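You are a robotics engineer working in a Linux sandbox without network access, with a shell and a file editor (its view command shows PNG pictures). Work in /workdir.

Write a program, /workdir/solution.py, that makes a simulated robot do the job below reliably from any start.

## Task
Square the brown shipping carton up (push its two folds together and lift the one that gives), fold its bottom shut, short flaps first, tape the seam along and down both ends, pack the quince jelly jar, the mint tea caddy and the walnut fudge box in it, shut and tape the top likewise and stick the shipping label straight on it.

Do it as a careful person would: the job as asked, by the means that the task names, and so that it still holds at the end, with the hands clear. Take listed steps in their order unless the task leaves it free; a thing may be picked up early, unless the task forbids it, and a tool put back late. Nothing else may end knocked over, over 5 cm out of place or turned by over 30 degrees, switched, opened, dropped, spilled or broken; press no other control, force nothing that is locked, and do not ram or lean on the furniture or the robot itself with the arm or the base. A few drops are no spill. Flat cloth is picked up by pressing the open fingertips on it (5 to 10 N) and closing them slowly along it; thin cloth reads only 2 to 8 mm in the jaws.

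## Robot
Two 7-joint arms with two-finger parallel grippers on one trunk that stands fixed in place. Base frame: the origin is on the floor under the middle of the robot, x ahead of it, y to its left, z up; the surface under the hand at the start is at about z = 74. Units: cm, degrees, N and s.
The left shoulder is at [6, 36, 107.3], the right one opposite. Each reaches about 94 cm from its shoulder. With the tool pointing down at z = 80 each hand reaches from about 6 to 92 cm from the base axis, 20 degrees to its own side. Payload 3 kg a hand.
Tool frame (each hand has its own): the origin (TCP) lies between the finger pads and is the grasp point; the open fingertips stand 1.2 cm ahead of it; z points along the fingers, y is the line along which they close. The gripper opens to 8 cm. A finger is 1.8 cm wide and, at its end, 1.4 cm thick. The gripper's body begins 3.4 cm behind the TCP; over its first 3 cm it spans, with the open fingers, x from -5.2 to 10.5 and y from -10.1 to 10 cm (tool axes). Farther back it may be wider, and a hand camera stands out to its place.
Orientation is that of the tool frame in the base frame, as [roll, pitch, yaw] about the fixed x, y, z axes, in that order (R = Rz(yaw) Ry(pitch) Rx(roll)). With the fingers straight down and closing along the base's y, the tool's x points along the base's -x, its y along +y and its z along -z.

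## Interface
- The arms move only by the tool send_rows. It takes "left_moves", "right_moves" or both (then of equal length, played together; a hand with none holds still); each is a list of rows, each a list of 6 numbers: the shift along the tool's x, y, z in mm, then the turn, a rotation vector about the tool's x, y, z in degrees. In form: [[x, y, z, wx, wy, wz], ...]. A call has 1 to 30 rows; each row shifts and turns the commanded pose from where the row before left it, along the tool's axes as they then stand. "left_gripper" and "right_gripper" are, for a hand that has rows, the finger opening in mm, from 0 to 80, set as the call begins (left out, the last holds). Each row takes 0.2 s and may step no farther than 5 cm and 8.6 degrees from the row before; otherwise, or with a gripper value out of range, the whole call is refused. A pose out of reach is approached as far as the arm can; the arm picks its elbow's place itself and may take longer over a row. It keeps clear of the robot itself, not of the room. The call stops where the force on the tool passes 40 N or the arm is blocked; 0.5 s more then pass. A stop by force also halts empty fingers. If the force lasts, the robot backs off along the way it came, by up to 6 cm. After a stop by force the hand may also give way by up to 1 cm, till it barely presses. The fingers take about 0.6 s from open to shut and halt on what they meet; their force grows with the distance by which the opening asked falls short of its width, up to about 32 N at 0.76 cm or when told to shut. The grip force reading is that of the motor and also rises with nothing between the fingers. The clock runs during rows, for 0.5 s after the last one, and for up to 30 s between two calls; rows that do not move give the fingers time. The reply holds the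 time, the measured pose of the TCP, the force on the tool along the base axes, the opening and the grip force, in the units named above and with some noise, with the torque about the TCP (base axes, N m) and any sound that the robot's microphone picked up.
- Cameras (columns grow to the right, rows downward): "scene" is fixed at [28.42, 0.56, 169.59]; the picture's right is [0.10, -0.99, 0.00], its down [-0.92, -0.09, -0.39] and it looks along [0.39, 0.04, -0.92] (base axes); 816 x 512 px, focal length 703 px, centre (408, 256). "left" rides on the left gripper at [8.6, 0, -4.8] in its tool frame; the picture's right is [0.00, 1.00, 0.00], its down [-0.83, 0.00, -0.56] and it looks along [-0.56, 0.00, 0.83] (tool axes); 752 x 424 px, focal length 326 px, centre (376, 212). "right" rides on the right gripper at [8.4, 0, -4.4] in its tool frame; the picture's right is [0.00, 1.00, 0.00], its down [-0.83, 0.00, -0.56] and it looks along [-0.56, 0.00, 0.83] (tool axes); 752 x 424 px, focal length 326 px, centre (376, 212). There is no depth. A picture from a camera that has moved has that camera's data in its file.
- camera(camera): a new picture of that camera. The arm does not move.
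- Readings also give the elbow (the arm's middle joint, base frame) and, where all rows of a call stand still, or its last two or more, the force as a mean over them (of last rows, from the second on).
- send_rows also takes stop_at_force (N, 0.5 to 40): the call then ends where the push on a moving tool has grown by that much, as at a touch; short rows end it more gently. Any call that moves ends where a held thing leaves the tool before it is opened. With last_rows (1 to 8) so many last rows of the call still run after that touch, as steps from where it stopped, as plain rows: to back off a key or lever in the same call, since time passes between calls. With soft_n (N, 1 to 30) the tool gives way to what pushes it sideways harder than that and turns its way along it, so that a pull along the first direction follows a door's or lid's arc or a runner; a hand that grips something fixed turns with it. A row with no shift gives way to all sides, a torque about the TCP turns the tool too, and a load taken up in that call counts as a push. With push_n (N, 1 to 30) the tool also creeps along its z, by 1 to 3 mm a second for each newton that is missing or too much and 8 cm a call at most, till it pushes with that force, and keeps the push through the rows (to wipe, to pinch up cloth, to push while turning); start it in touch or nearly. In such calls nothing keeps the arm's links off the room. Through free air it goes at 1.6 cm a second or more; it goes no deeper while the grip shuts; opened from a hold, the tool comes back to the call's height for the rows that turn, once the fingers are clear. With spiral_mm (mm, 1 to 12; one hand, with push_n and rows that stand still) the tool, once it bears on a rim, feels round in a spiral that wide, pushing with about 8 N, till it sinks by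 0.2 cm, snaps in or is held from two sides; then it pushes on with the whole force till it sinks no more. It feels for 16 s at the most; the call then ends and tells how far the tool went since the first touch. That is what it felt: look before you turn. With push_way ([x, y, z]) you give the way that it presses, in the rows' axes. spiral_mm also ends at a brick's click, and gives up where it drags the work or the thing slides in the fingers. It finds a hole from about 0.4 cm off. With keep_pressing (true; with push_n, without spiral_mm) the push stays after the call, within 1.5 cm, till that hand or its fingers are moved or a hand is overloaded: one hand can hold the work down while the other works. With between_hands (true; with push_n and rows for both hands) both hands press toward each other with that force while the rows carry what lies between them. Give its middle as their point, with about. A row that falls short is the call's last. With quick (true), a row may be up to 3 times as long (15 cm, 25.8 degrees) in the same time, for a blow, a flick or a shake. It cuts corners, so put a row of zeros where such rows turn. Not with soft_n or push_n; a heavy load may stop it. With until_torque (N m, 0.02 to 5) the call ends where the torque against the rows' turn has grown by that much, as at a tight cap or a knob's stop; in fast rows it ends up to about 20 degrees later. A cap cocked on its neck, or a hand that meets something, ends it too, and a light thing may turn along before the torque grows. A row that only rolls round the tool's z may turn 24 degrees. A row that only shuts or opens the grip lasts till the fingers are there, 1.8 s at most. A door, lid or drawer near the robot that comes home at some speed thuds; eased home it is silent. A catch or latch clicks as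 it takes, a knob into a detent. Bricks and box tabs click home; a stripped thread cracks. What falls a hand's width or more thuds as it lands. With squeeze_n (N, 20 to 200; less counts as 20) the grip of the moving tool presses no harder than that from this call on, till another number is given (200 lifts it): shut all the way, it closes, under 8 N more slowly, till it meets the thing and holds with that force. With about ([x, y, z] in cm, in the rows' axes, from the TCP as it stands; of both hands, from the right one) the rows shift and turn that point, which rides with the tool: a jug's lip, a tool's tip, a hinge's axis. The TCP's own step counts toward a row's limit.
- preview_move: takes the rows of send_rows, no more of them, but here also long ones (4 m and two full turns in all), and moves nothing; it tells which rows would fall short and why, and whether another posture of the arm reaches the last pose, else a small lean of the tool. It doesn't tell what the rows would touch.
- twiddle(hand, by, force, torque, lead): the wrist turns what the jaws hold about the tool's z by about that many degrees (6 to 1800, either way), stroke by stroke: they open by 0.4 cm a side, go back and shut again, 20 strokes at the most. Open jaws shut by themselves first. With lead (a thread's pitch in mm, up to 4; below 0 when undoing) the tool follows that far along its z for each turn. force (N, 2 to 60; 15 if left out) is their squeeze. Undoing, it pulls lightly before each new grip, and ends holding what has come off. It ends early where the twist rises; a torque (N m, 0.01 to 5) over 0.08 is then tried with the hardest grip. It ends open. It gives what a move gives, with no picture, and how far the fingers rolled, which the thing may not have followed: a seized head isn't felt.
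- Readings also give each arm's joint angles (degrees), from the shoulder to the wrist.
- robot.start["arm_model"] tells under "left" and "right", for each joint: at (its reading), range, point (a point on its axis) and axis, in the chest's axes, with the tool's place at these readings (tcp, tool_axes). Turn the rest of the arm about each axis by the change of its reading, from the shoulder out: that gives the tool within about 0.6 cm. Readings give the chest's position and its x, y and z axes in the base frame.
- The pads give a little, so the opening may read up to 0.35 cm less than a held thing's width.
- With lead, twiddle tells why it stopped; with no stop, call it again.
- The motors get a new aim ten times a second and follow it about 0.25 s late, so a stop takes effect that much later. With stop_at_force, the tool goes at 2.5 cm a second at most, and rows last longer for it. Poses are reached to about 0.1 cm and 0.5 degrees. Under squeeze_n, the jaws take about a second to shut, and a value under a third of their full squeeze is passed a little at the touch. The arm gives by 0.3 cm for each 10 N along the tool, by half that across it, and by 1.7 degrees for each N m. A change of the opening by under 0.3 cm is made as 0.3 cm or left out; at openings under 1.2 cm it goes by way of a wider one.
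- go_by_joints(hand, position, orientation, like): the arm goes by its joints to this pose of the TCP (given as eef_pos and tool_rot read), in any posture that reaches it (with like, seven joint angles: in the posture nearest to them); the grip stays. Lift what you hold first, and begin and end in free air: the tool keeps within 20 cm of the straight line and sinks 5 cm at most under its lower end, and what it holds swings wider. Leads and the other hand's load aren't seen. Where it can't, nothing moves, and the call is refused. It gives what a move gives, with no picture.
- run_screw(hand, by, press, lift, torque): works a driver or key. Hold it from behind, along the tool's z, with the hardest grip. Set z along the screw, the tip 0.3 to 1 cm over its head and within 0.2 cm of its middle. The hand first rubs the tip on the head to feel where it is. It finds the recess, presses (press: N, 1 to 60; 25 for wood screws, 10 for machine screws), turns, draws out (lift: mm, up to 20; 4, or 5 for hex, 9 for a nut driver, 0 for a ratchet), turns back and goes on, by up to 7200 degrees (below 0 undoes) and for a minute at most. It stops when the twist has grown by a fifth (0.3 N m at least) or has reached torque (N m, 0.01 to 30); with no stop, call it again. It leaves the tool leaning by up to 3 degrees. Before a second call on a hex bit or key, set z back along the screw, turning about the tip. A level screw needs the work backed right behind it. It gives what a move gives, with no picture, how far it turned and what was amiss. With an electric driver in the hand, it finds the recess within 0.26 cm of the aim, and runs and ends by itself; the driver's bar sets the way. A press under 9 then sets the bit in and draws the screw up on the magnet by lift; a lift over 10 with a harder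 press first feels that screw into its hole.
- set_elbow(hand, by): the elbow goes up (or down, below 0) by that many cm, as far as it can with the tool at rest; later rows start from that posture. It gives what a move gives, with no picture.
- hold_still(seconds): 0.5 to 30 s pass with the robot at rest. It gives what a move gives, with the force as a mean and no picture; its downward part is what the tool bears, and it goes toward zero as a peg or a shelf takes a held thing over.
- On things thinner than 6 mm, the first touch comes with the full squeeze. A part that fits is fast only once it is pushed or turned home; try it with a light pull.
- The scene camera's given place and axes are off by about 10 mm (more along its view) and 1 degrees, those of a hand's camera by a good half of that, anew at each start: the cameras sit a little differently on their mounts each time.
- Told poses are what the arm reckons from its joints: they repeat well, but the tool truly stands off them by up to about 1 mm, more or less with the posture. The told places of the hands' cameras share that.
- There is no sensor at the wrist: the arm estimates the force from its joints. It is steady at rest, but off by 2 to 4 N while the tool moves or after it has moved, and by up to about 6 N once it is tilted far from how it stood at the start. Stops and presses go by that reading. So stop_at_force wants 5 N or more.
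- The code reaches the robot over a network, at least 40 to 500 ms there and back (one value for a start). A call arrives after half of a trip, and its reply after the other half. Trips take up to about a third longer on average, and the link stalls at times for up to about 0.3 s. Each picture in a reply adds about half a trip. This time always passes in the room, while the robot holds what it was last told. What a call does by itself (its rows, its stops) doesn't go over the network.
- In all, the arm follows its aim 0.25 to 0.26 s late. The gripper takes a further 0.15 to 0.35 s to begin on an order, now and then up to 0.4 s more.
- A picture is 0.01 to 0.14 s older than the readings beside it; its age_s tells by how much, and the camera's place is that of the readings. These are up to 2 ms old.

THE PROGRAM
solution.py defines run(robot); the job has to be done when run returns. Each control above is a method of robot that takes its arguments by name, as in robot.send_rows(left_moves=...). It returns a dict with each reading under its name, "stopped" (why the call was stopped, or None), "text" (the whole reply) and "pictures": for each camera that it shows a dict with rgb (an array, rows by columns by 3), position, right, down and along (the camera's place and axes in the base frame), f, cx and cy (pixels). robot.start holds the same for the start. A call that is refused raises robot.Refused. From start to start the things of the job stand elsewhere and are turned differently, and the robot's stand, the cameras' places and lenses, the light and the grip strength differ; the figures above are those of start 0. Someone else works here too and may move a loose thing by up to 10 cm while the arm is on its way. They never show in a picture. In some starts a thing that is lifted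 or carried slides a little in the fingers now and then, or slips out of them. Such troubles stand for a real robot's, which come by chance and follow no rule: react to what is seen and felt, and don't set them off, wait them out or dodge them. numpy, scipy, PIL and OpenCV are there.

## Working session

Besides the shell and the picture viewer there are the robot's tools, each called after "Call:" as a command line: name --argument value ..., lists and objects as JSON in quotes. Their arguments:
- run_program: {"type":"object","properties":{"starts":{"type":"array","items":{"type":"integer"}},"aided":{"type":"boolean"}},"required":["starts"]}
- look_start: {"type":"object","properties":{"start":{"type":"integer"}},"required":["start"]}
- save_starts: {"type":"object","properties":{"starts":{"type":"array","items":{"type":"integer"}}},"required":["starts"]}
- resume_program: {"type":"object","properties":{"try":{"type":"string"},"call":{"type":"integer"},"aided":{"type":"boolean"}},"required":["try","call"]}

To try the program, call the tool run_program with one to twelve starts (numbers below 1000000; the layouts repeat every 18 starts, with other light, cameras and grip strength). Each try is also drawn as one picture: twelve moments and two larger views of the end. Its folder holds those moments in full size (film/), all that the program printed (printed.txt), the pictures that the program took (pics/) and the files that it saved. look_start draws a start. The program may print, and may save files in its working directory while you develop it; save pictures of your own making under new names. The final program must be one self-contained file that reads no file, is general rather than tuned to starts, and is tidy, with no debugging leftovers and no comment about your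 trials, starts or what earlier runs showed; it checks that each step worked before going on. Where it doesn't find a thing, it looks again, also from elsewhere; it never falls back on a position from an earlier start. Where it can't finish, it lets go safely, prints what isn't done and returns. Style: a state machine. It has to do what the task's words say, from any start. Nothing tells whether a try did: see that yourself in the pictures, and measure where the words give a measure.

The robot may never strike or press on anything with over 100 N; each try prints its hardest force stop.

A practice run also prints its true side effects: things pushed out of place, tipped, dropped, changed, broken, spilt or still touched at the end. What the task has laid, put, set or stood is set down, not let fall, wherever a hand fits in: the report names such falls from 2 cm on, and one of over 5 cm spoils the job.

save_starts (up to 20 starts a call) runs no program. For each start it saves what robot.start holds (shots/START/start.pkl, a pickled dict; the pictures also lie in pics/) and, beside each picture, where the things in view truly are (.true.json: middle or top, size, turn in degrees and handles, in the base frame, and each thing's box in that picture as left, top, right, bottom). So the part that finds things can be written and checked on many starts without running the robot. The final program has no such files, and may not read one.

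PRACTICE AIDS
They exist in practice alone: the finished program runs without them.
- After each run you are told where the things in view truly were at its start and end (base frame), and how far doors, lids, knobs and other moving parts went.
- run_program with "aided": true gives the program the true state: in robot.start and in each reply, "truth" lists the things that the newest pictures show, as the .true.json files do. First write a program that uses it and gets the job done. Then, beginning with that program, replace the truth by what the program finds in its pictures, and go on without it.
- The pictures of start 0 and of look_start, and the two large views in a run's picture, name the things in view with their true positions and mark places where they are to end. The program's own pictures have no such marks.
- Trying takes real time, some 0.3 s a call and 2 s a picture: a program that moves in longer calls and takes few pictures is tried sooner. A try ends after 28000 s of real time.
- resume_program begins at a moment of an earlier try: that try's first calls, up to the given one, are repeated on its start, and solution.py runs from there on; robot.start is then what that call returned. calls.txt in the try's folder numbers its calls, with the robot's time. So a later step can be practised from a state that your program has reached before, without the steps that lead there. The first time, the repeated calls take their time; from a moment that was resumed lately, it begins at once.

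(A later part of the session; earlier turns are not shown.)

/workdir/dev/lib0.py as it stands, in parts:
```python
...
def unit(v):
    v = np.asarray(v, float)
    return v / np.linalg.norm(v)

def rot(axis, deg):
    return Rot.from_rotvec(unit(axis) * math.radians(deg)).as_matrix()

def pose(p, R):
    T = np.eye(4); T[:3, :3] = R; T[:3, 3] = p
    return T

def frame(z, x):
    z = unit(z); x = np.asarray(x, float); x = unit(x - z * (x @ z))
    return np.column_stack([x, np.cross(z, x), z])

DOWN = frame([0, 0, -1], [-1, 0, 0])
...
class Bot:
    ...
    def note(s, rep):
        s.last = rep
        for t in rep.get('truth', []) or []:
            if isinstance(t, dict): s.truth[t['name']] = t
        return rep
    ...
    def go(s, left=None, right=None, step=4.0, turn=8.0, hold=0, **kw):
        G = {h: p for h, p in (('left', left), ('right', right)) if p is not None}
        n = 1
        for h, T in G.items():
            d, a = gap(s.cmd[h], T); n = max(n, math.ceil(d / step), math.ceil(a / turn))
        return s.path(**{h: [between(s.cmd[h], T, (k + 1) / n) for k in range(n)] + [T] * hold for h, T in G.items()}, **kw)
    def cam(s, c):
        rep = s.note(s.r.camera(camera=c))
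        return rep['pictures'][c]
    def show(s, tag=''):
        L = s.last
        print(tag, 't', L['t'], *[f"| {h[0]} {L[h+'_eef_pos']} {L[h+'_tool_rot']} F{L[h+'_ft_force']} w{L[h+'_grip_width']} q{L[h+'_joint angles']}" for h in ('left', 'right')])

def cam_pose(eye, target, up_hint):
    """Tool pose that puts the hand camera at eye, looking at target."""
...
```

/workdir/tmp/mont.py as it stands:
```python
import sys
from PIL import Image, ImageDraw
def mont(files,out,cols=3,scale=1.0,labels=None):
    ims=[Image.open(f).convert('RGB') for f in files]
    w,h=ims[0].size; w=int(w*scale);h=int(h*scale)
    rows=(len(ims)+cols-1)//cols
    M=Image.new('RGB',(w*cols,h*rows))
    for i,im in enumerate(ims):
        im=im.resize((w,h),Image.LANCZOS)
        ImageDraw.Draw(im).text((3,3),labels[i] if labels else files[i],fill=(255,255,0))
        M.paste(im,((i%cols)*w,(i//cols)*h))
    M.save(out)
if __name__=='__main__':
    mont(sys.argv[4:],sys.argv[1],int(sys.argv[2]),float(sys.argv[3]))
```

View /workdir/tmp/a.png

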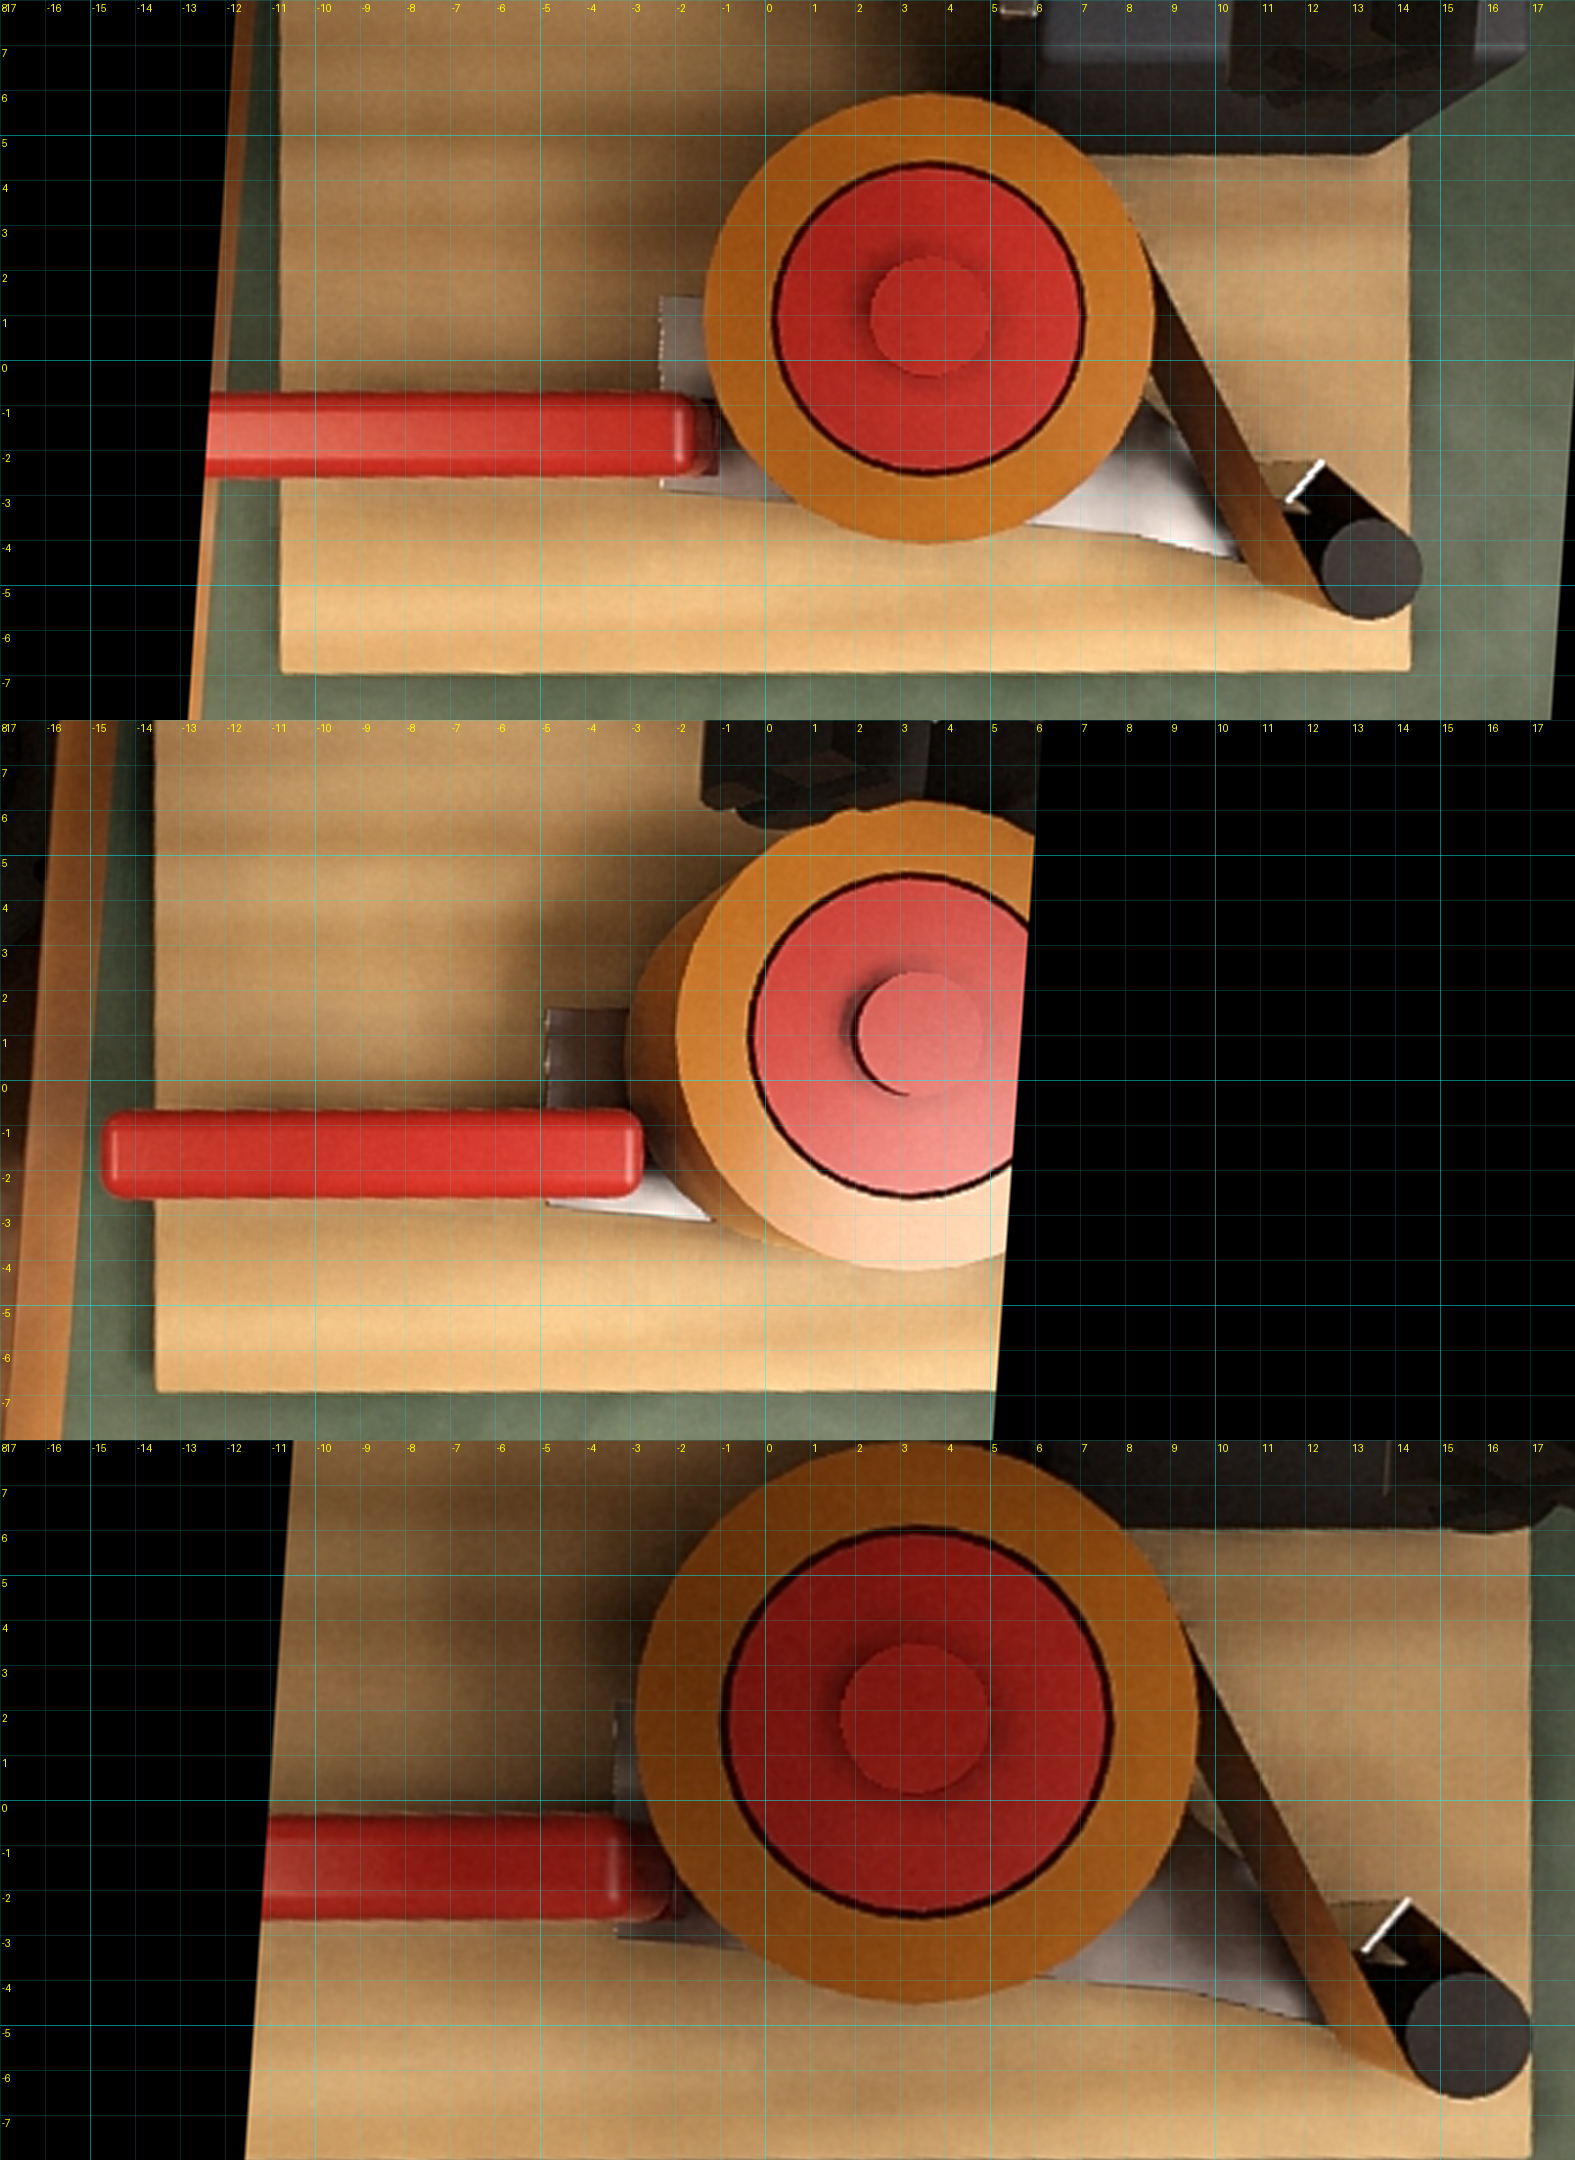

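```bash
cd /workdir; cat >> dev/lib0.py <<'E'

def carton_state(b):
    T = {t['name']: t for t in b.last.get('truth', [])}
    c = T.get('brown shipping carton')
    s = f"C {c['centre']} y{c['yaw']} t{c['tilt']}" if c else 'C ?'
    for n, t in sorted(T.items()):
        if 'now' in t:
            s += ' ' + ''.join(w[0] if w not in ('back', 'bottom') else w[:2] for w in n.split()[3:]) + '=%g' % t['now']
    return s

def brief(b, tag=''):
    L = b.last
    print(tag, 't%.0f' % L['t'], carton_state(b), '| L', L['left_eef_pos'], L['left_ft_force'], '| R', L['right_eef_pos'], L['right_ft_force'], L.get('sound', ''))
E
cat > dev/e2.py <<'E'
def run(robot):
    b = Bot(robot)
    c = np.array(b.truth['brown shipping carton']['centre'])
    # look at the right hand with the left camera
    b.go(right=pose([58, -8, 100], DOWN), left=cam_pose([58, 20, 108], [56, -8, 104], [0, 0.0, -1.0]) if 0 else pose([55, 28, 105], DOWN), rg=0)
    RL = rot([1, 0, 0], -18) @ frame([0, 0, -1], [0, 1, 0])
    yl = c[1] + 11.3; yr = c[1] - 26.3
    b.go(left=pose([c[0], yl + 2.5, 92], RL), right=pose([c[0] - 2.5, yr - 2.0, 90], DOWN), lg=50); b.show()
    b.cam('scene'); b.cam('left')
    b.go(left=pose([c[0], yl + 1.8, 75.6], RL), right=pose([c[0] - 2.5, yr - 2.0, 75.35], DOWN), step=2); brief(b, 'down')
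    b.cam('scene'); b.cam('left'); b.cam('right')
    for dy in (-1.5, -1.0, -0.6, -0.3, 0, 0.3, 0.6):
        b.go(right=pose([c[0] - 2.5, yr + dy, 75.35], DOWN), step=.3); brief(b, 'push %g' % dy)
        if b.last['right_ft_force'][1] < -7: break
    y0 = b.cmd['right'][1, 3]
    for a in (4, 8, 14, 22, 32, 45, 60, 75, 85):
        t = math.radians(a)
        b.go(right=pose([c[0] - 2.5, y0 + 15 * (1 - math.cos(t)), 75.35 + 15 * math.sin(t) - min(1.0, a / 20)], DOWN), step=1); brief(b, 'arc %g' % a)
        if a in (22, 60, 85): b.cam('scene')
    b.cam('left'); b.cam('right')
    b.note(robot.hold_still(seconds=3)); brief(b, 'held')
    T = b.cmd['right'].copy()
    for a in (75, 60, 45, 30):
        t = math.radians(a)
        b.go(right=pose([c[0] - 2.5, y0 + 15 * (1 - math.cos(t)), 75.35 + 15 * math.sin(t) - 1], DOWN), step=1); brief(b, 'back %g' % a)
    b.note(robot.hold_still(seconds=5)); brief(b, 'later')
    b.cam('scene')
E
cat dev/lib0.py dev/e2.py > solution.py
```

```text
(no output)
```

Call:
run_program --starts '[6]' --aided true

```text
start 6: the program ran to its end; ended at 48 s after 36 calls; force stops 1, the hardest at 46 N; side effects: pc tea is still touched; picture: runs/004_start6/film.png
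truly, at the start (base frame, cm): brown shipping carton middle [69.2, 1.5, 74.2], turned -90.0 degrees; quince jelly jar middle [60.0, 26.1, 78.7], turned -101.0 degrees; brown shipping carton inside top [64.7, 1.5, 81.8], turned -90.0 degrees; mint tea caddy middle [69.3, 24.3, 78.9], turned -101.0 degrees; walnut fudge box middle [78.6, 22.5, 77.2], turned -101.0 degrees; shipping label middle [77.7, -34.9, 82.7], turned -90.0 degrees; brown shipping carton back bottom flap middle [60.3, -13.5, 75.1], turned to 0.0 degrees (shut 90.0, open 0.0); gift board middle [69.3, 24.3, 74.6], turned -101.0 degrees; brown shipping carton back wall middle [69.2, -13.5, 75.1], turned to 178.0 degrees (shut 90.0, open 0.0); brown shipping carton front bottom flap middle [60.3, 1.5, 74.2], turned to 0.0 degrees (shut 90.0, open 0.0); brown shipping carton left bottom flap middle [60.7, 5.0, 74.8], turned to 0.0 degrees (shut 90.0, open 0.0); brown shipping carton back top flap middle [78.1, -13.5, 75.1], turned to 0.0 degrees (shut 90.0, open 0.0); brown shipping carton left wall middle [69.2, 5.0, 74.8], turned to 2.0 degrees (shut 90.0, open 0.0); label feeder middle [80.3, -34.9, 78.9], turned -90.0 degrees; brown shipping carton front top flap middle [78.1, 1.5, 74.2], turned to 0.0 degrees (shut 90.0, open 0.0); mailing board middle [70.6, -42.1, 74.6], turned -90.0 degrees
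truly, at the end (base frame, cm): brown shipping carton inside top [65.1, 3.1, 81.8], turned -91.0 degrees; mint tea caddy middle [69.4, 24.5, 78.9], turned -100.0 degrees; shipping label middle [77.7, -34.9, 82.7], turned -90.0 degrees; brown shipping carton left wall middle [69.6, 6.6, 74.8], turned to 2.0 degrees (shut 90.0, open 0.0); gift board middle [69.3, 24.3, 74.6], turned -101.0 degrees; brown shipping carton back wall middle [69.3, -11.9, 75.1], turned to 178.0 degrees (shut 90.0, open 0.0); brown shipping carton left bottom flap middle [61.1, 6.7, 74.8], turned to 0.0 degrees (shut 90.0, open 0.0); brown shipping carton left top flap middle [78.1, 6.4, 74.8], turned to 0.0 degrees (shut 90.0, open 0.0); brown shipping carton back bottom flap middle [60.4, -11.8, 75.1], turned to 0.0 degrees (shut 90.0, open 0.0); brown shipping carton front bottom flap middle [60.6, 3.2, 74.2], turned to 0.0 degrees (shut 90.0, open 0.0); brown shipping carton front top flap middle [78.4, 2.9, 74.2], turned to 0.0 degrees (shut 90.0, open 0.0); brown shipping carton back top flap middle [78.2, -12.1, 75.1], turned to 0.0 degrees (shut 90.0, open 0.0); label feeder middle [80.3, -34.9, 78.9], turned -90.0 degrees; mailing board middle [70.6, -42.1, 74.6], turned -90.0 degrees; red tape gun middle [69.1, -47.2, 78.1], turned 0.0 degrees; carton leaflet middle [100.8, -3.7, 87.3], turned -89.0 degrees
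truly, parts that move: brown shipping carton back bottom flap turns from 90 (shut) to 0 (open) degrees: 0 at the start, 0 to 0 on the way, 0 at the end; brown shipping carton back wall turns from 90 (shut) to 0 (open) degrees: 178 at the start, 178 to 178 on the way, 178 at the end; brown shipping carton front bottom flap turns from 90 (shut) to 0 (open) degrees: 0 at the start, 0 to 0 on the way, 0 at the end; brown shipping carton left bottom flap turns from 90 (shut) to 0 (open) degrees: 0 at the start, 0 to 0 on the way, 0 at the end; brown shipping carton back top flap turns from 90 (shut) to 0 (open) degrees: 0 at the start, 0 to 0 on the way, 0 at the end; brown shipping carton left wall turns from 90 (shut) to 0 (open) degrees: 2 at the start, 2 to 2 on the way, 2 at the end; brown shipping carton front top flap turns from 90 (shut) to 0 (open) degrees: 0 at the start, 0 to 0 on the way, 0 at the end; brown shipping carton left top flap turns from 90 (shut) to 0 (open) degrees: 0 at the start, 0 to 0 on the way, 0 at the end
6] 
arc 4 t20 C ? babof=0 batf=0 baw=178 fbof=0 ftf=0 lbof=0 ltf=0 lw=2 rbof=-0 rw=2 | L [69.55, 14.88, 80.27] [-0.1, -1.8, 2.3] | R [66.61, -24.25, 76.3] [0.3, -0.2, -1.7] 
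arc 8 t21 C ? babof=0 batf=0 baw=178 fbof=0 ftf=0 lbof=0 ltf=0 lw=2 rbof=-0 rw=2 | L [69.55, 14.88, 80.27] [-0.1, -1.8, 2.7] | R [66.61, -24.08, 77.21] [0.9, 0.4, -1.4] 
arc 14 t22 C ? babof=0 batf=0 baw=178 fbof=0 ftf=0 lbof=0 ltf=0 lw=2 rbof=-0 rw=2 | L [69.55, 14.87, 80.27] [-0.6, -2.1, 3.4] | R [66.59, -23.82, 78.49] [-0.1, 0.3, -2.3] 
arc 22 t23 C ? babof=0 batf=0 baw=178 fbof=0 ftf=0 lbof=0 ltf=0 lw=2 rbof=-0 rw=2 | L [69.55, 14.87, 80.27] [0.0, -2.1, 3.5] | R [66.62, -23.17, 80.15] [0.6, -0.4, -1.0] 
arc 32 t25 C ? babof=0 batf=0 baw=178 fbof=0 ftf=0 lbof=0 ltf=0 lw=2 rbof=-0 rw=2 | L [69.55, 14.88, 80.27] [-0.2, -2.1, 3.4] | R [66.61, -21.95, 82.49] [1.5, -1.0, -1.6] 
arc 45 t26 C ? babof=0 batf=0 baw=178 fbof=0 ftf=0 lbof=0 ltf=0 lw=2 rbof=-0 rw=2 | L [69.55, 14.88, 80.27] [-0.3, -1.5, 3.3] | R [66.64, -19.83, 85.13] [0.8, -0.3, -0.2] 
arc 60 t28 C ? babof=0 batf=0 baw=178 fbof=0 ftf=0 lbof=0 ltf=0 lw=2 rbof=-0 rw=2 | L [69.55, 14.88, 80.27] [-0.2, -1.6, 3.4] | R [66.64, -16.71, 87.53] [-0.3, -0.4, -0.7] 
arc 75 t30 C ? babof=0 batf=0 baw=178 fbof=0 ftf=0 lbof=0 ltf=0 lw=2 rbof=-0 rw=2 | L [69.55, 14.88, 80.27] [-0.2, -1.6, 3.4] | R [66.63, -13.11, 89.04] [-0.1, -0.2, -1.9] 
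arc 85 t31 C ? babof=0 batf=0 baw=178 fbof=0 ftf=0 lbof=0 ltf=0 lw=2 rbof=-0 rw=2 | L [69.55, 14.88, 80.27] [-0.3, -1.7, 3.8] | R [66.61, -10.49, 89.45] [-0.5, -0.4, -1.1] 
held t36 C ? babof=0 batf=0 baw=178 fbof=0 ftf=0 lbof=0 ltf=0 lw=2 | L [69.55, 14.88, 80.27] [-0.3, -1.5, 3.4] | R [66.63, -10.51, 89.46] [-0.6, -0.3, -1.1] 
back 75 t37 C ? babof=0 batf=0 baw=178 fbof=0 ftf=0 lbof=0 ltf=0 lw=2 | L [69.55, 14.89, 80.27] [-0.2, -0.8, 2.9] | R [66.62, -13.14, 89.01] [0.9, 1.0, -1.2] 
back 60 t39 C ? babof=0 batf=0 baw=178 fbof=0 ftf=0 lbof=0 ltf=0 lw=2 | L [69.55, 14.89, 80.27] [-0.5, -0.8, 3.5] | R [66.66, -16.76, 87.53] [0.5, 1.7, -0.1] 
back 45 t41 C ? babof=0 batf=0 baw=178 fbof=0 ftf=0 lbof=0 ltf=0 lw=2 | L [69.55, 14.89, 80.28] [-0.5, -1.1, 3.9] | R [66.64, -19.91, 85.15] [0.4, 3.0, 0.6] 
back 30 t42 C ? babof=0 batf=0 baw=178 fbof=0 ftf=0 lbof=0 ltf=0 lw=2 | L [69.55, 14.89, 80.27] [-0.6, -1.3, 3.7] | R [66.64, -22.26, 82.08] [1.8, 1.2, -0.2] 
later t48 C ? babof=0 batf=0 baw=178 fbof=0 ftf=0 lbof=0 ltf=0 lw=2 | L [69.55, 14.89, 80.27] [-0.1, -1.4, 3.3] | R [66.62, -22.26, 81.97] [1.7, 1.2, -0.4]
```

```bash
cd /workdir; head -12 runs/004_start6/printed.txt | cut -c1-330; python3 tmp/mont.py tmp/m1.png 2 1.0 runs/004_start6/pics/00[4-9]*.png runs/004_start6/pics/01[0-2]*.png; ls runs/004_start6/pics/*.png
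```

```text
 t 4.9 | l [69.19, 15.26, 92.05] [-179.8, 18.0, 90.1] F[0.2, -1.2, 1.0] w5.0 q[1.8, 29.0, 14.7, 104.0, 14.9, 44.4, -85.8] | r [66.7, -26.81, 90.09] [-180.0, -0.2, 179.9] F[-0.6, 1.8, -0.1] w0.0 q[7.8, 23.7, 0.9, 112.7, -0.5, 43.9, 9.1]
STOP stopped in row 9 (left hand): the force on the tool passed its limit at 46 N (the readings are from after the stop); the commanded pose is now the measured one
down t8 C [69.2, 1.5, 74.2] y-90.0 t0 babof=0 baw=178 fbof=0 ftf=0 lbof=0 ltf=0 lw=2 | L [69.63, 15.0, 80.14] [0.1, 0.7, 1.0] | R [66.8, -26.82, 78.03] [-0.1, 0.8, -1.4] 
push -1.5 t12 C ? babof=0 batf=0 baw=178 fbof=0 ftf=0 lbof=0 ltf=0 lw=2 rbof=-0 rw=2 | L [69.55, 14.87, 80.27] [-0.2, -1.9, 2.9] | R [66.63, -26.42, 75.49] [0.7, 0.8, 0.6] 
push -1 t13 C ? babof=0 batf=0 baw=178 fbof=0 ftf=0 lbof=0 ltf=0 lw=2 rbof=-0 rw=2 | L [69.55, 14.88, 80.27] [-0.3, -1.9, 3.1] | R [66.65, -25.84, 75.51] [0.2, 0.1, -0.7] 
push -0.6 t14 C ? babof=0 batf=0 baw=178 fbof=0 ftf=0 lbof=0 ltf=0 lw=2 rbof=-0 rw=2 | L [69.54, 14.87, 80.27] [-0.3, -1.9, 3.1] | R [66.7, -25.49, 75.55] [0.1, -0.8, -0.7] 
push -0.3 t16 C ? babof=0 batf=0 baw=178 fbof=0 ftf=0 lbof=0 ltf=0 lw=2 rbof=-0 rw=2 | L [69.55, 14.88, 80.27] [-0.2, -1.9, 3.0] | R [66.71, -25.13, 75.58] [0.8, -0.8, -0.5] 
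push 0 t17 C ? babof=0 batf=0 baw=178 fbof=0 ftf=0 lbof=0 ltf=0 lw=2 rbof=-0 rw=2 | L [69.54, 14.87, 80.27] [-0.3, -1.9, 2.9] | R [66.62, -24.89, 75.58] [0.9, -1.0, -1.3] 
push 0.3 t18 C ? babof=0 batf=0 baw=178 fbof=0 ftf=0 lbof=0 ltf=0 lw=2 rbof=-0 rw=2 | L [69.55, 14.88, 80.27] [-0.2, -1.9, 3.0] | R [66.63, -24.57, 75.54] [0.2, -0.8, -0.5] 
push 0.6 t19 C ? babof=0 batf=0 baw=178 fbof=0 ftf=0 lbof=0 ltf=0 lw=2 rbof=-0 rw=2 | L [69.55, 14.87, 80.28] [-0.2, -2.0, 3.1] | R [66.65, -24.22, 75.59] [0.6, -1.0, -0.6] 
arc 4 t20 C ? babof=0 batf=0 baw=178 fbof=0 ftf=0 lbof=0 ltf=0 lw=2 rbof=-0 rw=2 | L [69.55, 14.88, 80.27] [-0.1, -1.8, 2.3] | R [66.61, -24.25, 76.3] [0.3, -0.2, -1.7] 
arc 8 t21 C ? babof=0 batf=0 baw=178 fbof=0 ftf=0 lbof=0 ltf=0 lw=2 rbof=-0 rw=2 | L [69.55, 14.88, 80.27] [-0.1, -1.8, 2.7] | R [66.61, -24.08, 77.21] [0.9, 0.4, -1.4] 
runs/004_start6/pics/000_left.png
runs/004_start6/pics/000_right.png
runs/004_start6/pics/000_scene.png
runs/004_start6/pics/003_scene.png
runs/004_start6/pics/004_left.png
runs/004_start6/pics/006_scene.png
runs/004_start6/pics/007_left.png
runs/004_start6/pics/008_right.png
runs/004_start6/pics/022_scene.png
runs/004_start6/pics/026_scene.png
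runs/004_start6/pics/029_scene.png
runs/004_start6/pics/030_left.png
runs/004_start6/pics/031_right.png
runs/004_start6/pics/040_scene.pngTraceback (most recent call last):
  File "/workdir/tmp/mont.py", line 14, in <module>
    mont(sys.argv[4:],sys.argv[1],int(sys.argv[2]),float(sys.argv[3]))
    ~~~~^^^^^^^^^^^^^^^^^^^^^^^^^^^^^^^^^^^^^^^^^^^^^^^^^^^^^^^^^^^^^^
  File "/workdir/tmp/mont.py", line 4, in mont
    ims=[Image.open(f).convert('RGB') for f in files]
         ~~~~~~~~~~^^^
    fp = builtins.open(filename, "rb")
FileNotFoundError: [Errno 2] No such file or directory: 'runs/004_start6/pics/01[0-2]*.png'
```

View /workdir/tmp/m1.png

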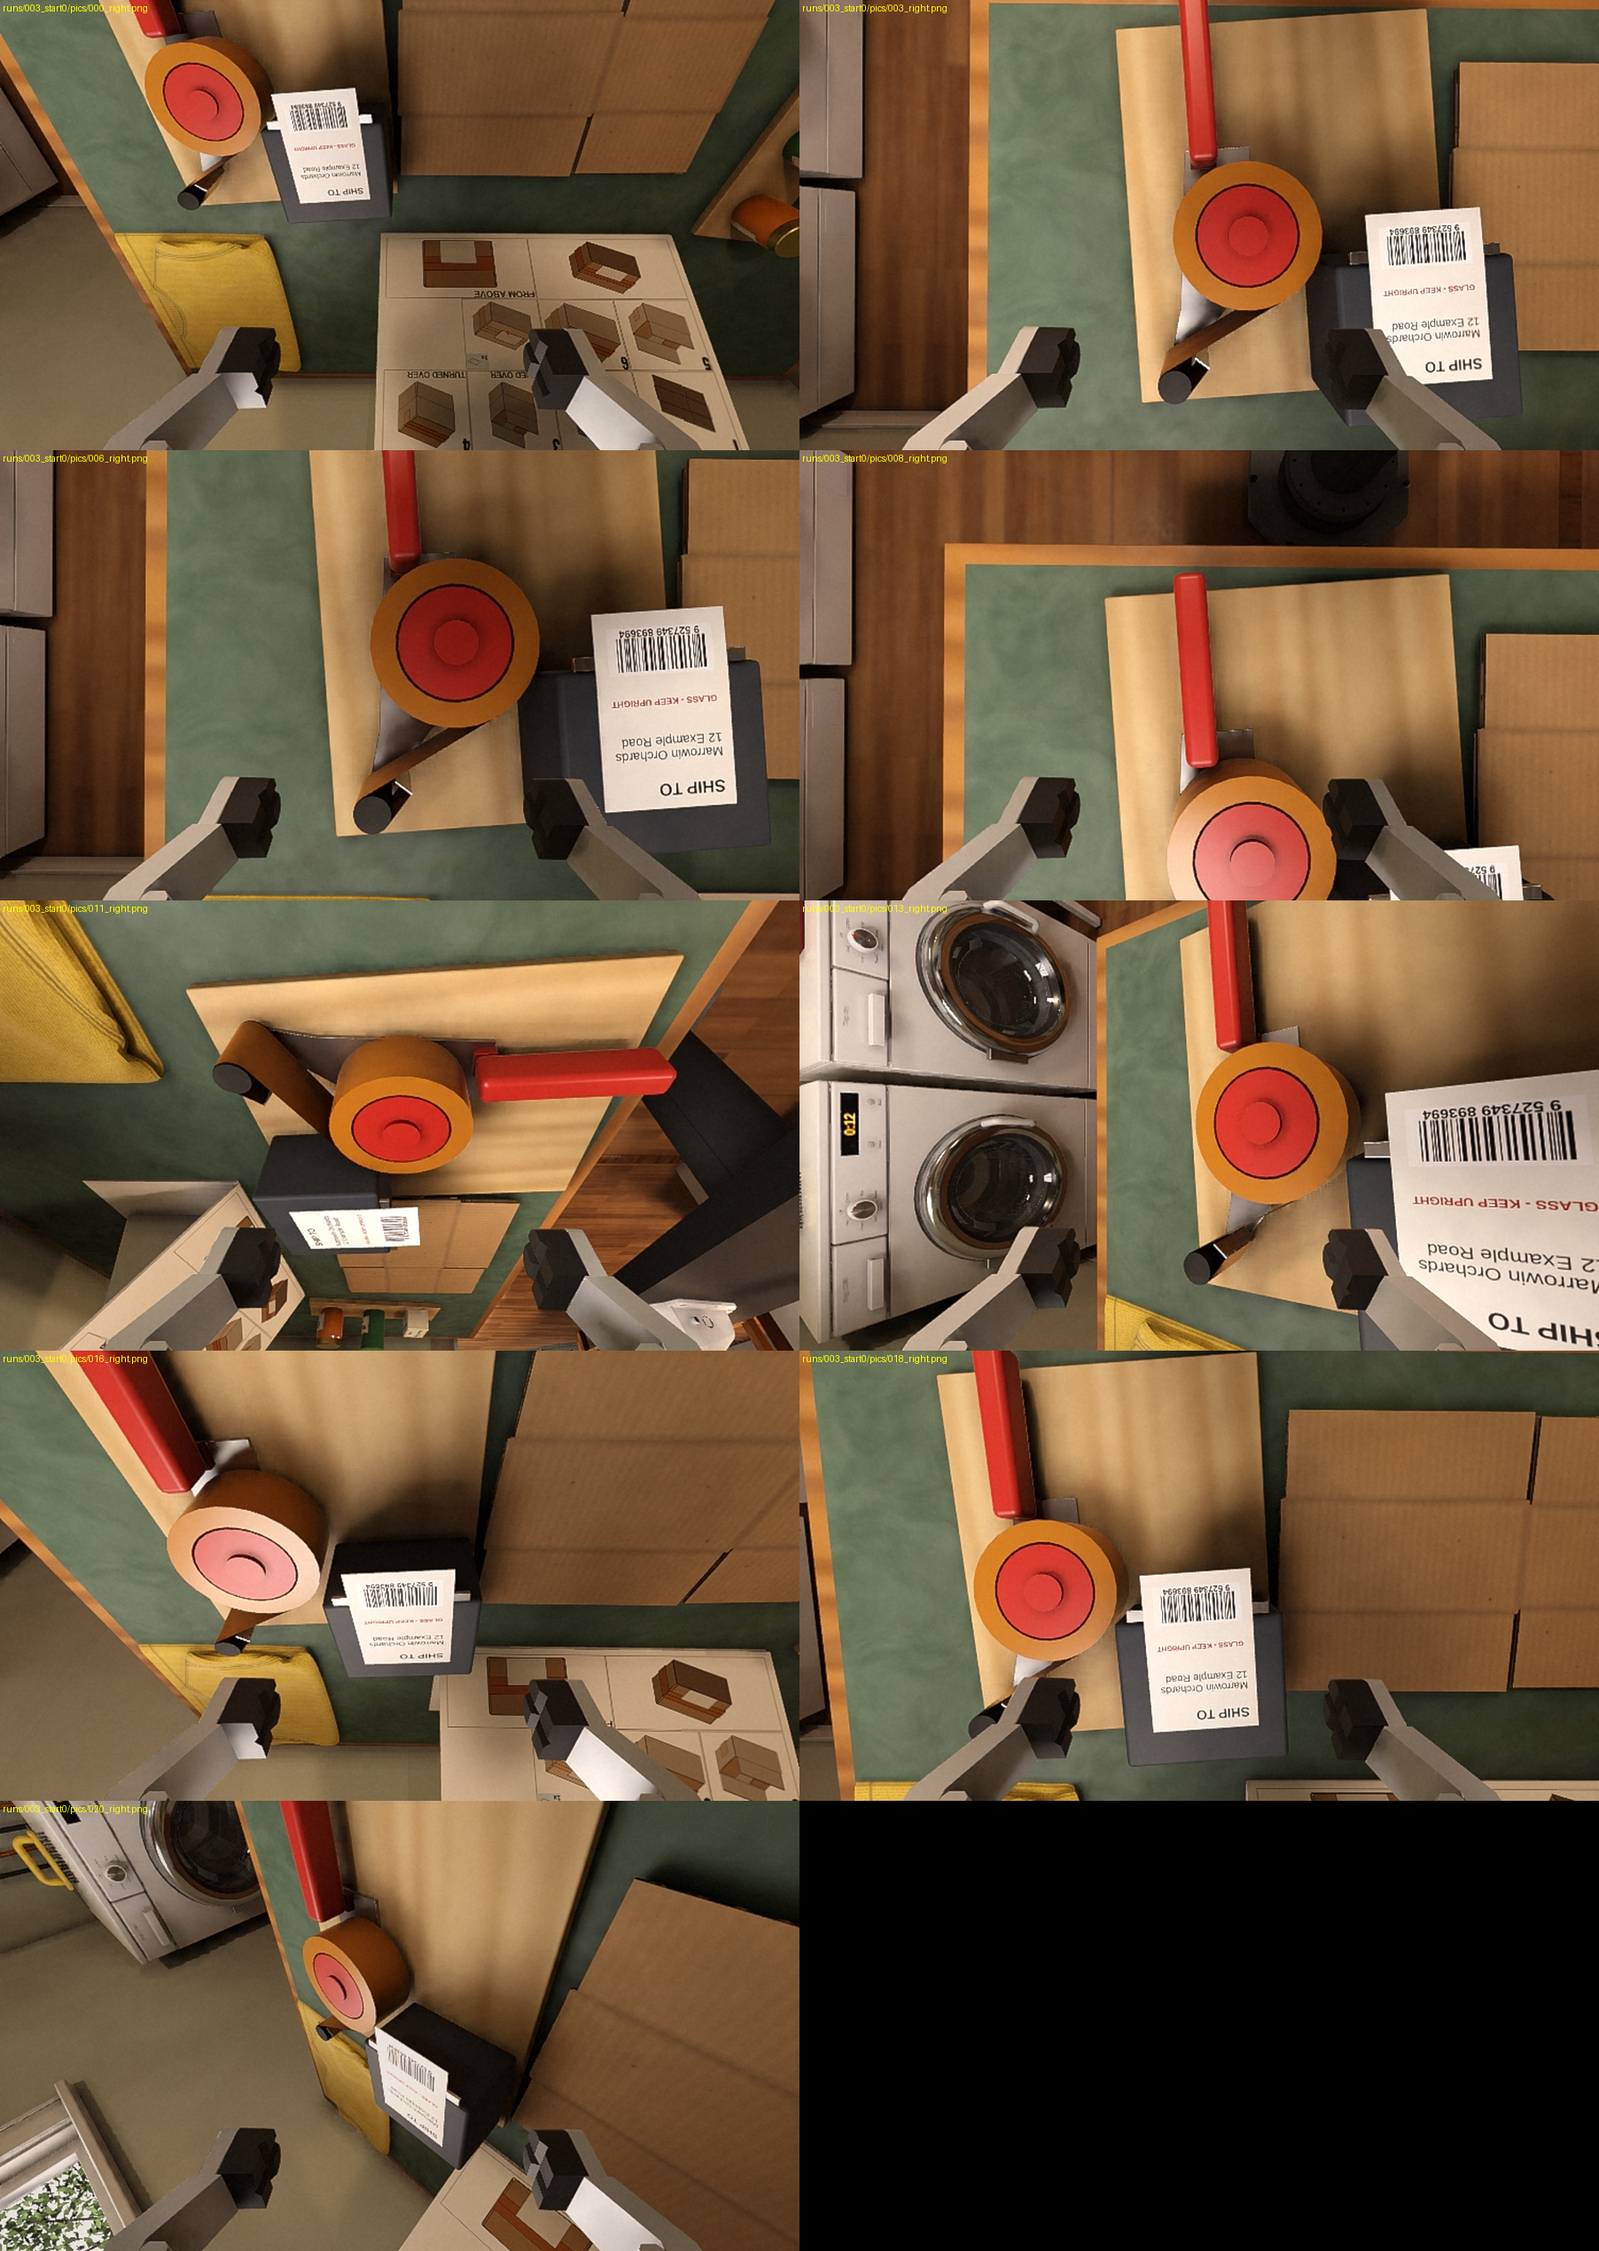

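```bash
cd /workdir; cat > dev/e3.py <<'E'
def run(robot):
    b = Bot(robot)
    c = np.array(b.truth['brown shipping carton']['centre'])
    sc = robot.start['pictures']['scene']
    a = sc['along'].copy(); a[2] = 0; a = unit(a); r = np.cross(a, [0, 0, 1])
    P = sc['position'] + 52 * sc['along'] - 2 * sc['down']
    P[2] = 96
    b.go(left=pose(P, frame([0, 0, -1], r)), lg=80); b.cam('scene'); b.note(robot.hold_still(seconds=.5)); b.show()
    b.go(left=pose(P, frame([0, 0, -1], -a)), lg=80); b.cam('scene'); b.note(robot.hold_still(seconds=.5)); b.show()
    # drag
    b.go(right=pose([c[0], c[1] - 8, 92], DOWN), left=pose([55, 30, 105], DOWN), rg=70)
    b.go(right=pose([c[0], c[1] - 8, 77.2], DOWN), step=2)
    b.go(right=pose([c[0], c[1] - 8, 76.0], DOWN), step=.2, stop_at_force=6); brief(b, 'touch')
    T = b.cmd['right'].copy(); T[1, 3] += 3.5
    b.go(right=T, step=.5); brief(b, 'dragged')
    T[2, 3] = 92; b.go(right=T); b.cam('scene'); b.note(robot.hold_still(seconds=.5)); brief(b)
    c = np.array(b.truth['brown shipping carton']['centre'])
    RL = frame([0, 0, -1], [0, -1, 0])
    yl = c[1] + 11.3; yr = c[1] - 26.3
    b.go(left=pose([c[0], yl + 1.2, 92], RL), right=pose([c[0] - 2.5, yr - 2.0, 90], DOWN), lg=50, rg=0); b.show()
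    b.go(left=pose([c[0], yl + 1.2, 75.3], RL), right=pose([c[0] - 2.5, yr - 2.0, 75.3], DOWN), step=2); brief(b, 'down')
    b.cam('scene'); b.cam('left'); b.cam('right')
    b.go(right=pose([c[0] - 2.5, yr + 1, 75.3], DOWN), step=.2, stop_at_force=7); brief(b, 'push')
    y0 = b.cmd['right'][1, 3]
    for a in (2, 4, 8, 12, 16, 20):
        t = math.radians(a)
        b.go(right=pose([c[0] - 2.5, y0 + 0.1 + 15 * (1 - math.cos(t)), 75.3 + 15 * math.sin(t)], DOWN), step=.5); brief(b, 'arc %g' % a)
    b.cam('scene'); b.cam('left'); b.cam('right')
    T = b.cmd['right'].copy(); T[1, 3] -= 2; b.go(right=T); brief(b, 'released')
    b.note(robot.hold_still(seconds=5)); brief(b, 'later')
    b.cam('scene')
E
cat dev/lib0.py dev/e3.py > solution.py
```

```text
(no output)
```

Call:
run_program --starts '[14]' --aided true

```text
start 14: the program ran to its end; ended at 47 s after 31 calls; force stops 1, the hardest at 54 N; side effects: none; picture: runs/005_start14/film.png
truly, at the start (base frame, cm): brown shipping carton middle [69.2, -3.5, 74.2], turned -90.0 degrees; quince jelly jar middle [59.7, 19.7, 78.7], turned -90.0 degrees; brown shipping carton inside top [64.7, -3.5, 81.8], turned -90.0 degrees; mint tea caddy middle [69.2, 19.7, 78.9], turned -90.0 degrees; walnut fudge box middle [78.7, 19.8, 77.2], turned -90.0 degrees; shipping label middle [77.9, -37.9, 82.7], turned -94.0 degrees; brown shipping carton right bottom flap middle [60.7, -22.0, 74.4], turned to -0.0 degrees (shut 90.0, open 0.0); brown shipping carton back bottom flap middle [60.3, -18.5, 75.1], turned to 0.0 degrees (shut 90.0, open 0.0); brown shipping carton back wall middle [69.2, -18.5, 75.1], turned to 178.0 degrees (shut 90.0, open 0.0); gift board middle [69.2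, 19.7, 74.6], turned -90.0 degrees; brown shipping carton back top flap middle [78.1, -18.5, 75.1], turned to 0.0 degrees (shut 90.0, open 0.0); brown shipping carton left bottom flap middle [60.7, 0.0, 74.8], turned to 0.0 degrees (shut 90.0, open 0.0); label feeder middle [80.5, -38.1, 78.9], turned -94.0 degrees; mailing board middle [70.5, -44.6, 74.6], turned -94.0 degrees; brown shipping carton front bottom flap middle [60.3, -3.5, 74.2], turned to 0.0 degrees (shut 90.0, open 0.0); red tape gun middle [68.7, -49.7, 78.1], turned -4.0 degrees
truly, at the end (base frame, cm): brown shipping carton middle [69.2, -3.4, 74.2], turned -90.0 degrees; quince jelly jar middle [59.7, 19.7, 78.7], turned -90.0 degrees; brown shipping carton inside top [64.8, -3.4, 81.8], turned -90.0 degrees; mint tea caddy middle [69.2, 19.7, 78.9], turned -90.0 degrees; walnut fudge box middle [78.7, 19.8, 77.2], turned -90.0 degrees; shipping label middle [77.9, -37.9, 82.7], turned -94.0 degrees; brown shipping carton left wall middle [69.2, 0.1, 74.8], turned to 2.0 degrees (shut 90.0, open 0.0); gift board middle [69.2, 19.7, 74.6], turned -90.0 degrees; brown shipping carton right wall middle [69.2, -22.0, 74.4], turned to 2.0 degrees (shut 90.0, open 0.0); brown shipping carton left bottom flap middle [60.7, 0.1, 74.8], turned to 0.0 degrees (shut 90.0, open 0.0); brown shipping carton left top flap middle [77.7, 0.1, 74.8], turned to 0.0 degrees (shut 90.0, open 0.0); brown shipping carton right bottom flap middle [60.7, -21.9, 74.4], turned to -0.0 degrees (shut 90.0, open 0.0); mailing board middle [70.5, -44.6, 74.6], turned -94.0 degrees; label feeder middle [80.5, -38.0, 78.9], turned -94.0 degrees; brown shipping carton back wall middle [69.2, -18.4, 75.1], turned to 178.0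 degrees (shut 90.0, open 0.0); brown shipping carton front bottom flap middle [60.3, -3.4, 74.2], turned to 0.0 degrees (shut 90.0, open 0.0)
truly, parts that move: brown shipping carton right bottom flap turns from 90 (shut) to 0 (open) degrees: -0 at the start, -0 to -0 on the way, -0 at the end; brown shipping carton back bottom flap turns from 90 (shut) to 0 (open) degrees: 0 at the start, 0 to 0 on the way, 0 at the end; brown shipping carton back wall turns from 90 (shut) to 0 (open) degrees: 178 at the start, 178 to 178 on the way, 178 at the end; brown shipping carton back top flap turns from 90 (shut) to 0 (open) degrees: 0 at the start, 0 to 0 on the way, 0 at the end; brown shipping carton left bottom flap turns from 90 (shut) to 0 (open) degrees: 0 at the start, 0 to 0 on the way, 0 at the end; brown shipping carton front bottom flap turns from 90 (shut) to 0 (open) degrees: 0 at the start, 0 to 0 on the way, 0 at the end; brown shipping carton left wall turns from 90 (shut) to 0 (open) degrees: 2 at the start, 2 to 2 on the way, 2 at the end; brown shipping carton front top flap turns from 90 (shut) to 0 (open) degrees: 0 at the start, 0 to 0 on the way, 0 at the end
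0 ltf=0 lw=2 rbof=-0 | L [54.92, 30.02, 105.1] [0.5, 0.7, 1.5] | R [69.19, -8.0, 91.99] [-1.2, -0.8, 0.2] 
 t 24.6 | l [69.08, 9.06, 92.21] [180.0, -0.1, -90.1] F[-0.3, -0.1, 1.1] w5.01 q[21.0, 33.0, 2.4, 93.9, -1.5, 53.2, 113.8] | r [66.62, -31.79, 89.89] [180.0, 0.1, 180.0] F[-0.7, 0.3, 1.1] w0.0 q[1.4, 22.8, 2.7, 114.5, -1.6, 42.6, 5.0]
STOP stopped in row 9 (right hand): the force on the tool passed its limit at 54 N (the readings are from after the stop); the commanded pose is now the measured one
down t27 C [69.2, -3.4, 74.2] y-90.0 t0 babof=0 baw=178 fbof=0 ftf=0 lbof=0 ltf=0 lw=2 rbof=-0 | L [69.11, 8.93, 76.78] [0.2, -0.6, 0.3] | R [66.78, -31.95, 76.51] [-0.3, -1.6, 0.4] 
STOP stopped in row 4 (right hand): the force on the tool changed by as much as was asked; the commanded pose now lies on the row's line, as far along as the tool got
push t30 C [69.2, -3.4, 74.2] y-90.0 t0 babof=0 baw=178 fbof=0 lbof=0 ltf=0 lw=2 rbof=-0 rw=2 | L [69.16, 9.03, 76.82] [0.9, 0.1, 0.6] | R [66.69, -31.54, 76.49] [0.0, -0.5, -0.2] 
arc 2 t32 C [69.2, -3.4, 74.2] y-90.0 t0 babof=0 baw=178 fbof=0 lbof=0 ltf=0 lw=2 rbof=-0 rw=2 | L [69.14, 9.05, 76.85] [0.7, 0.4, 0.4] | R [66.78, -31.52, 76.47] [-5.5, -3.0, 15.0] 
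arc 4 t33 C [69.2, -3.4, 74.2] y-90.0 t0 babof=0 baw=178 fbof=0 lbof=0 ltf=0 lw=2 rbof=-0 rw=2 | L [69.15, 9.04, 76.83] [0.6, 0.4, 0.4] | R [66.78, -31.51, 76.47] [-1.8, -2.7, 5.1] 
arc 8 t34 C [69.2, -3.4, 74.2] y-90.0 t0 babof=0 baw=178 fbof=0 lbof=0 ltf=0 lw=2 rbof=-0 rw=2 | L [69.16, 9.03, 76.82] [0.6, 0.5, 0.5] | R [66.74, -31.38, 77.27] [-0.7, -1.0, -0.2] 
arc 12 t36 C [69.2, -3.4, 74.2] y-90.0 t0 babof=0 baw=178 fbof=0 lbof=0 ltf=0 lw=2 rbof=-0 rw=2 | L [69.16, 9.03, 76.82] [0.8, 0.5, -0.1] | R [66.67, -31.18, 78.28] [-1.3, -0.2, 0.0] 
arc 16 t37 C [69.2, -3.4, 74.2] y-90.0 t0 babof=0 baw=178 fbof=0 lbof=0 ltf=0 lw=2 rbof=-0 rw=2 | L [69.16, 9.03, 76.82] [0.8, 0.3, -0.3] | R [66.77, -30.94, 79.38] [-1.1, -0.5, -0.8] 
arc 20 t38 C [69.2, -3.4, 74.2] y-90.0 t0 babof=0 baw=178 fbof=0 lbof=0 ltf=0 lw=2 rbof=-0 rw=2 | L [69.16, 9.03, 76.82] [0.7, 0.3, -0.3] | R [66.72, -30.6, 80.29] [0.1, -0.1, 0.3] 
released t41 C [69.2, -3.4, 74.2] y-90.0 t0 baw=178 fbof=0 ftf=0 lbof=0 ltf=0 lw=2 rbof=-0 rw=2 | L [69.15, 9.07, 76.82] [0.7, 0.6, 0.1] | R [66.65, -32.58, 80.28] [-1.3, -0.2, 0.3] 
later t47 C [69.2, -3.4, 74.2] y-90.0 t0 baw=178 fbof=0 ftf=0 lbof=0 ltf=0 lw=2 rbof=-0 rw=2 | L [69.16, 9.01, 76.82] [1.0, 0.8, 0.4] | R [66.69, -32.62, 80.27] [-0.4, 0.4, 0.5]
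```

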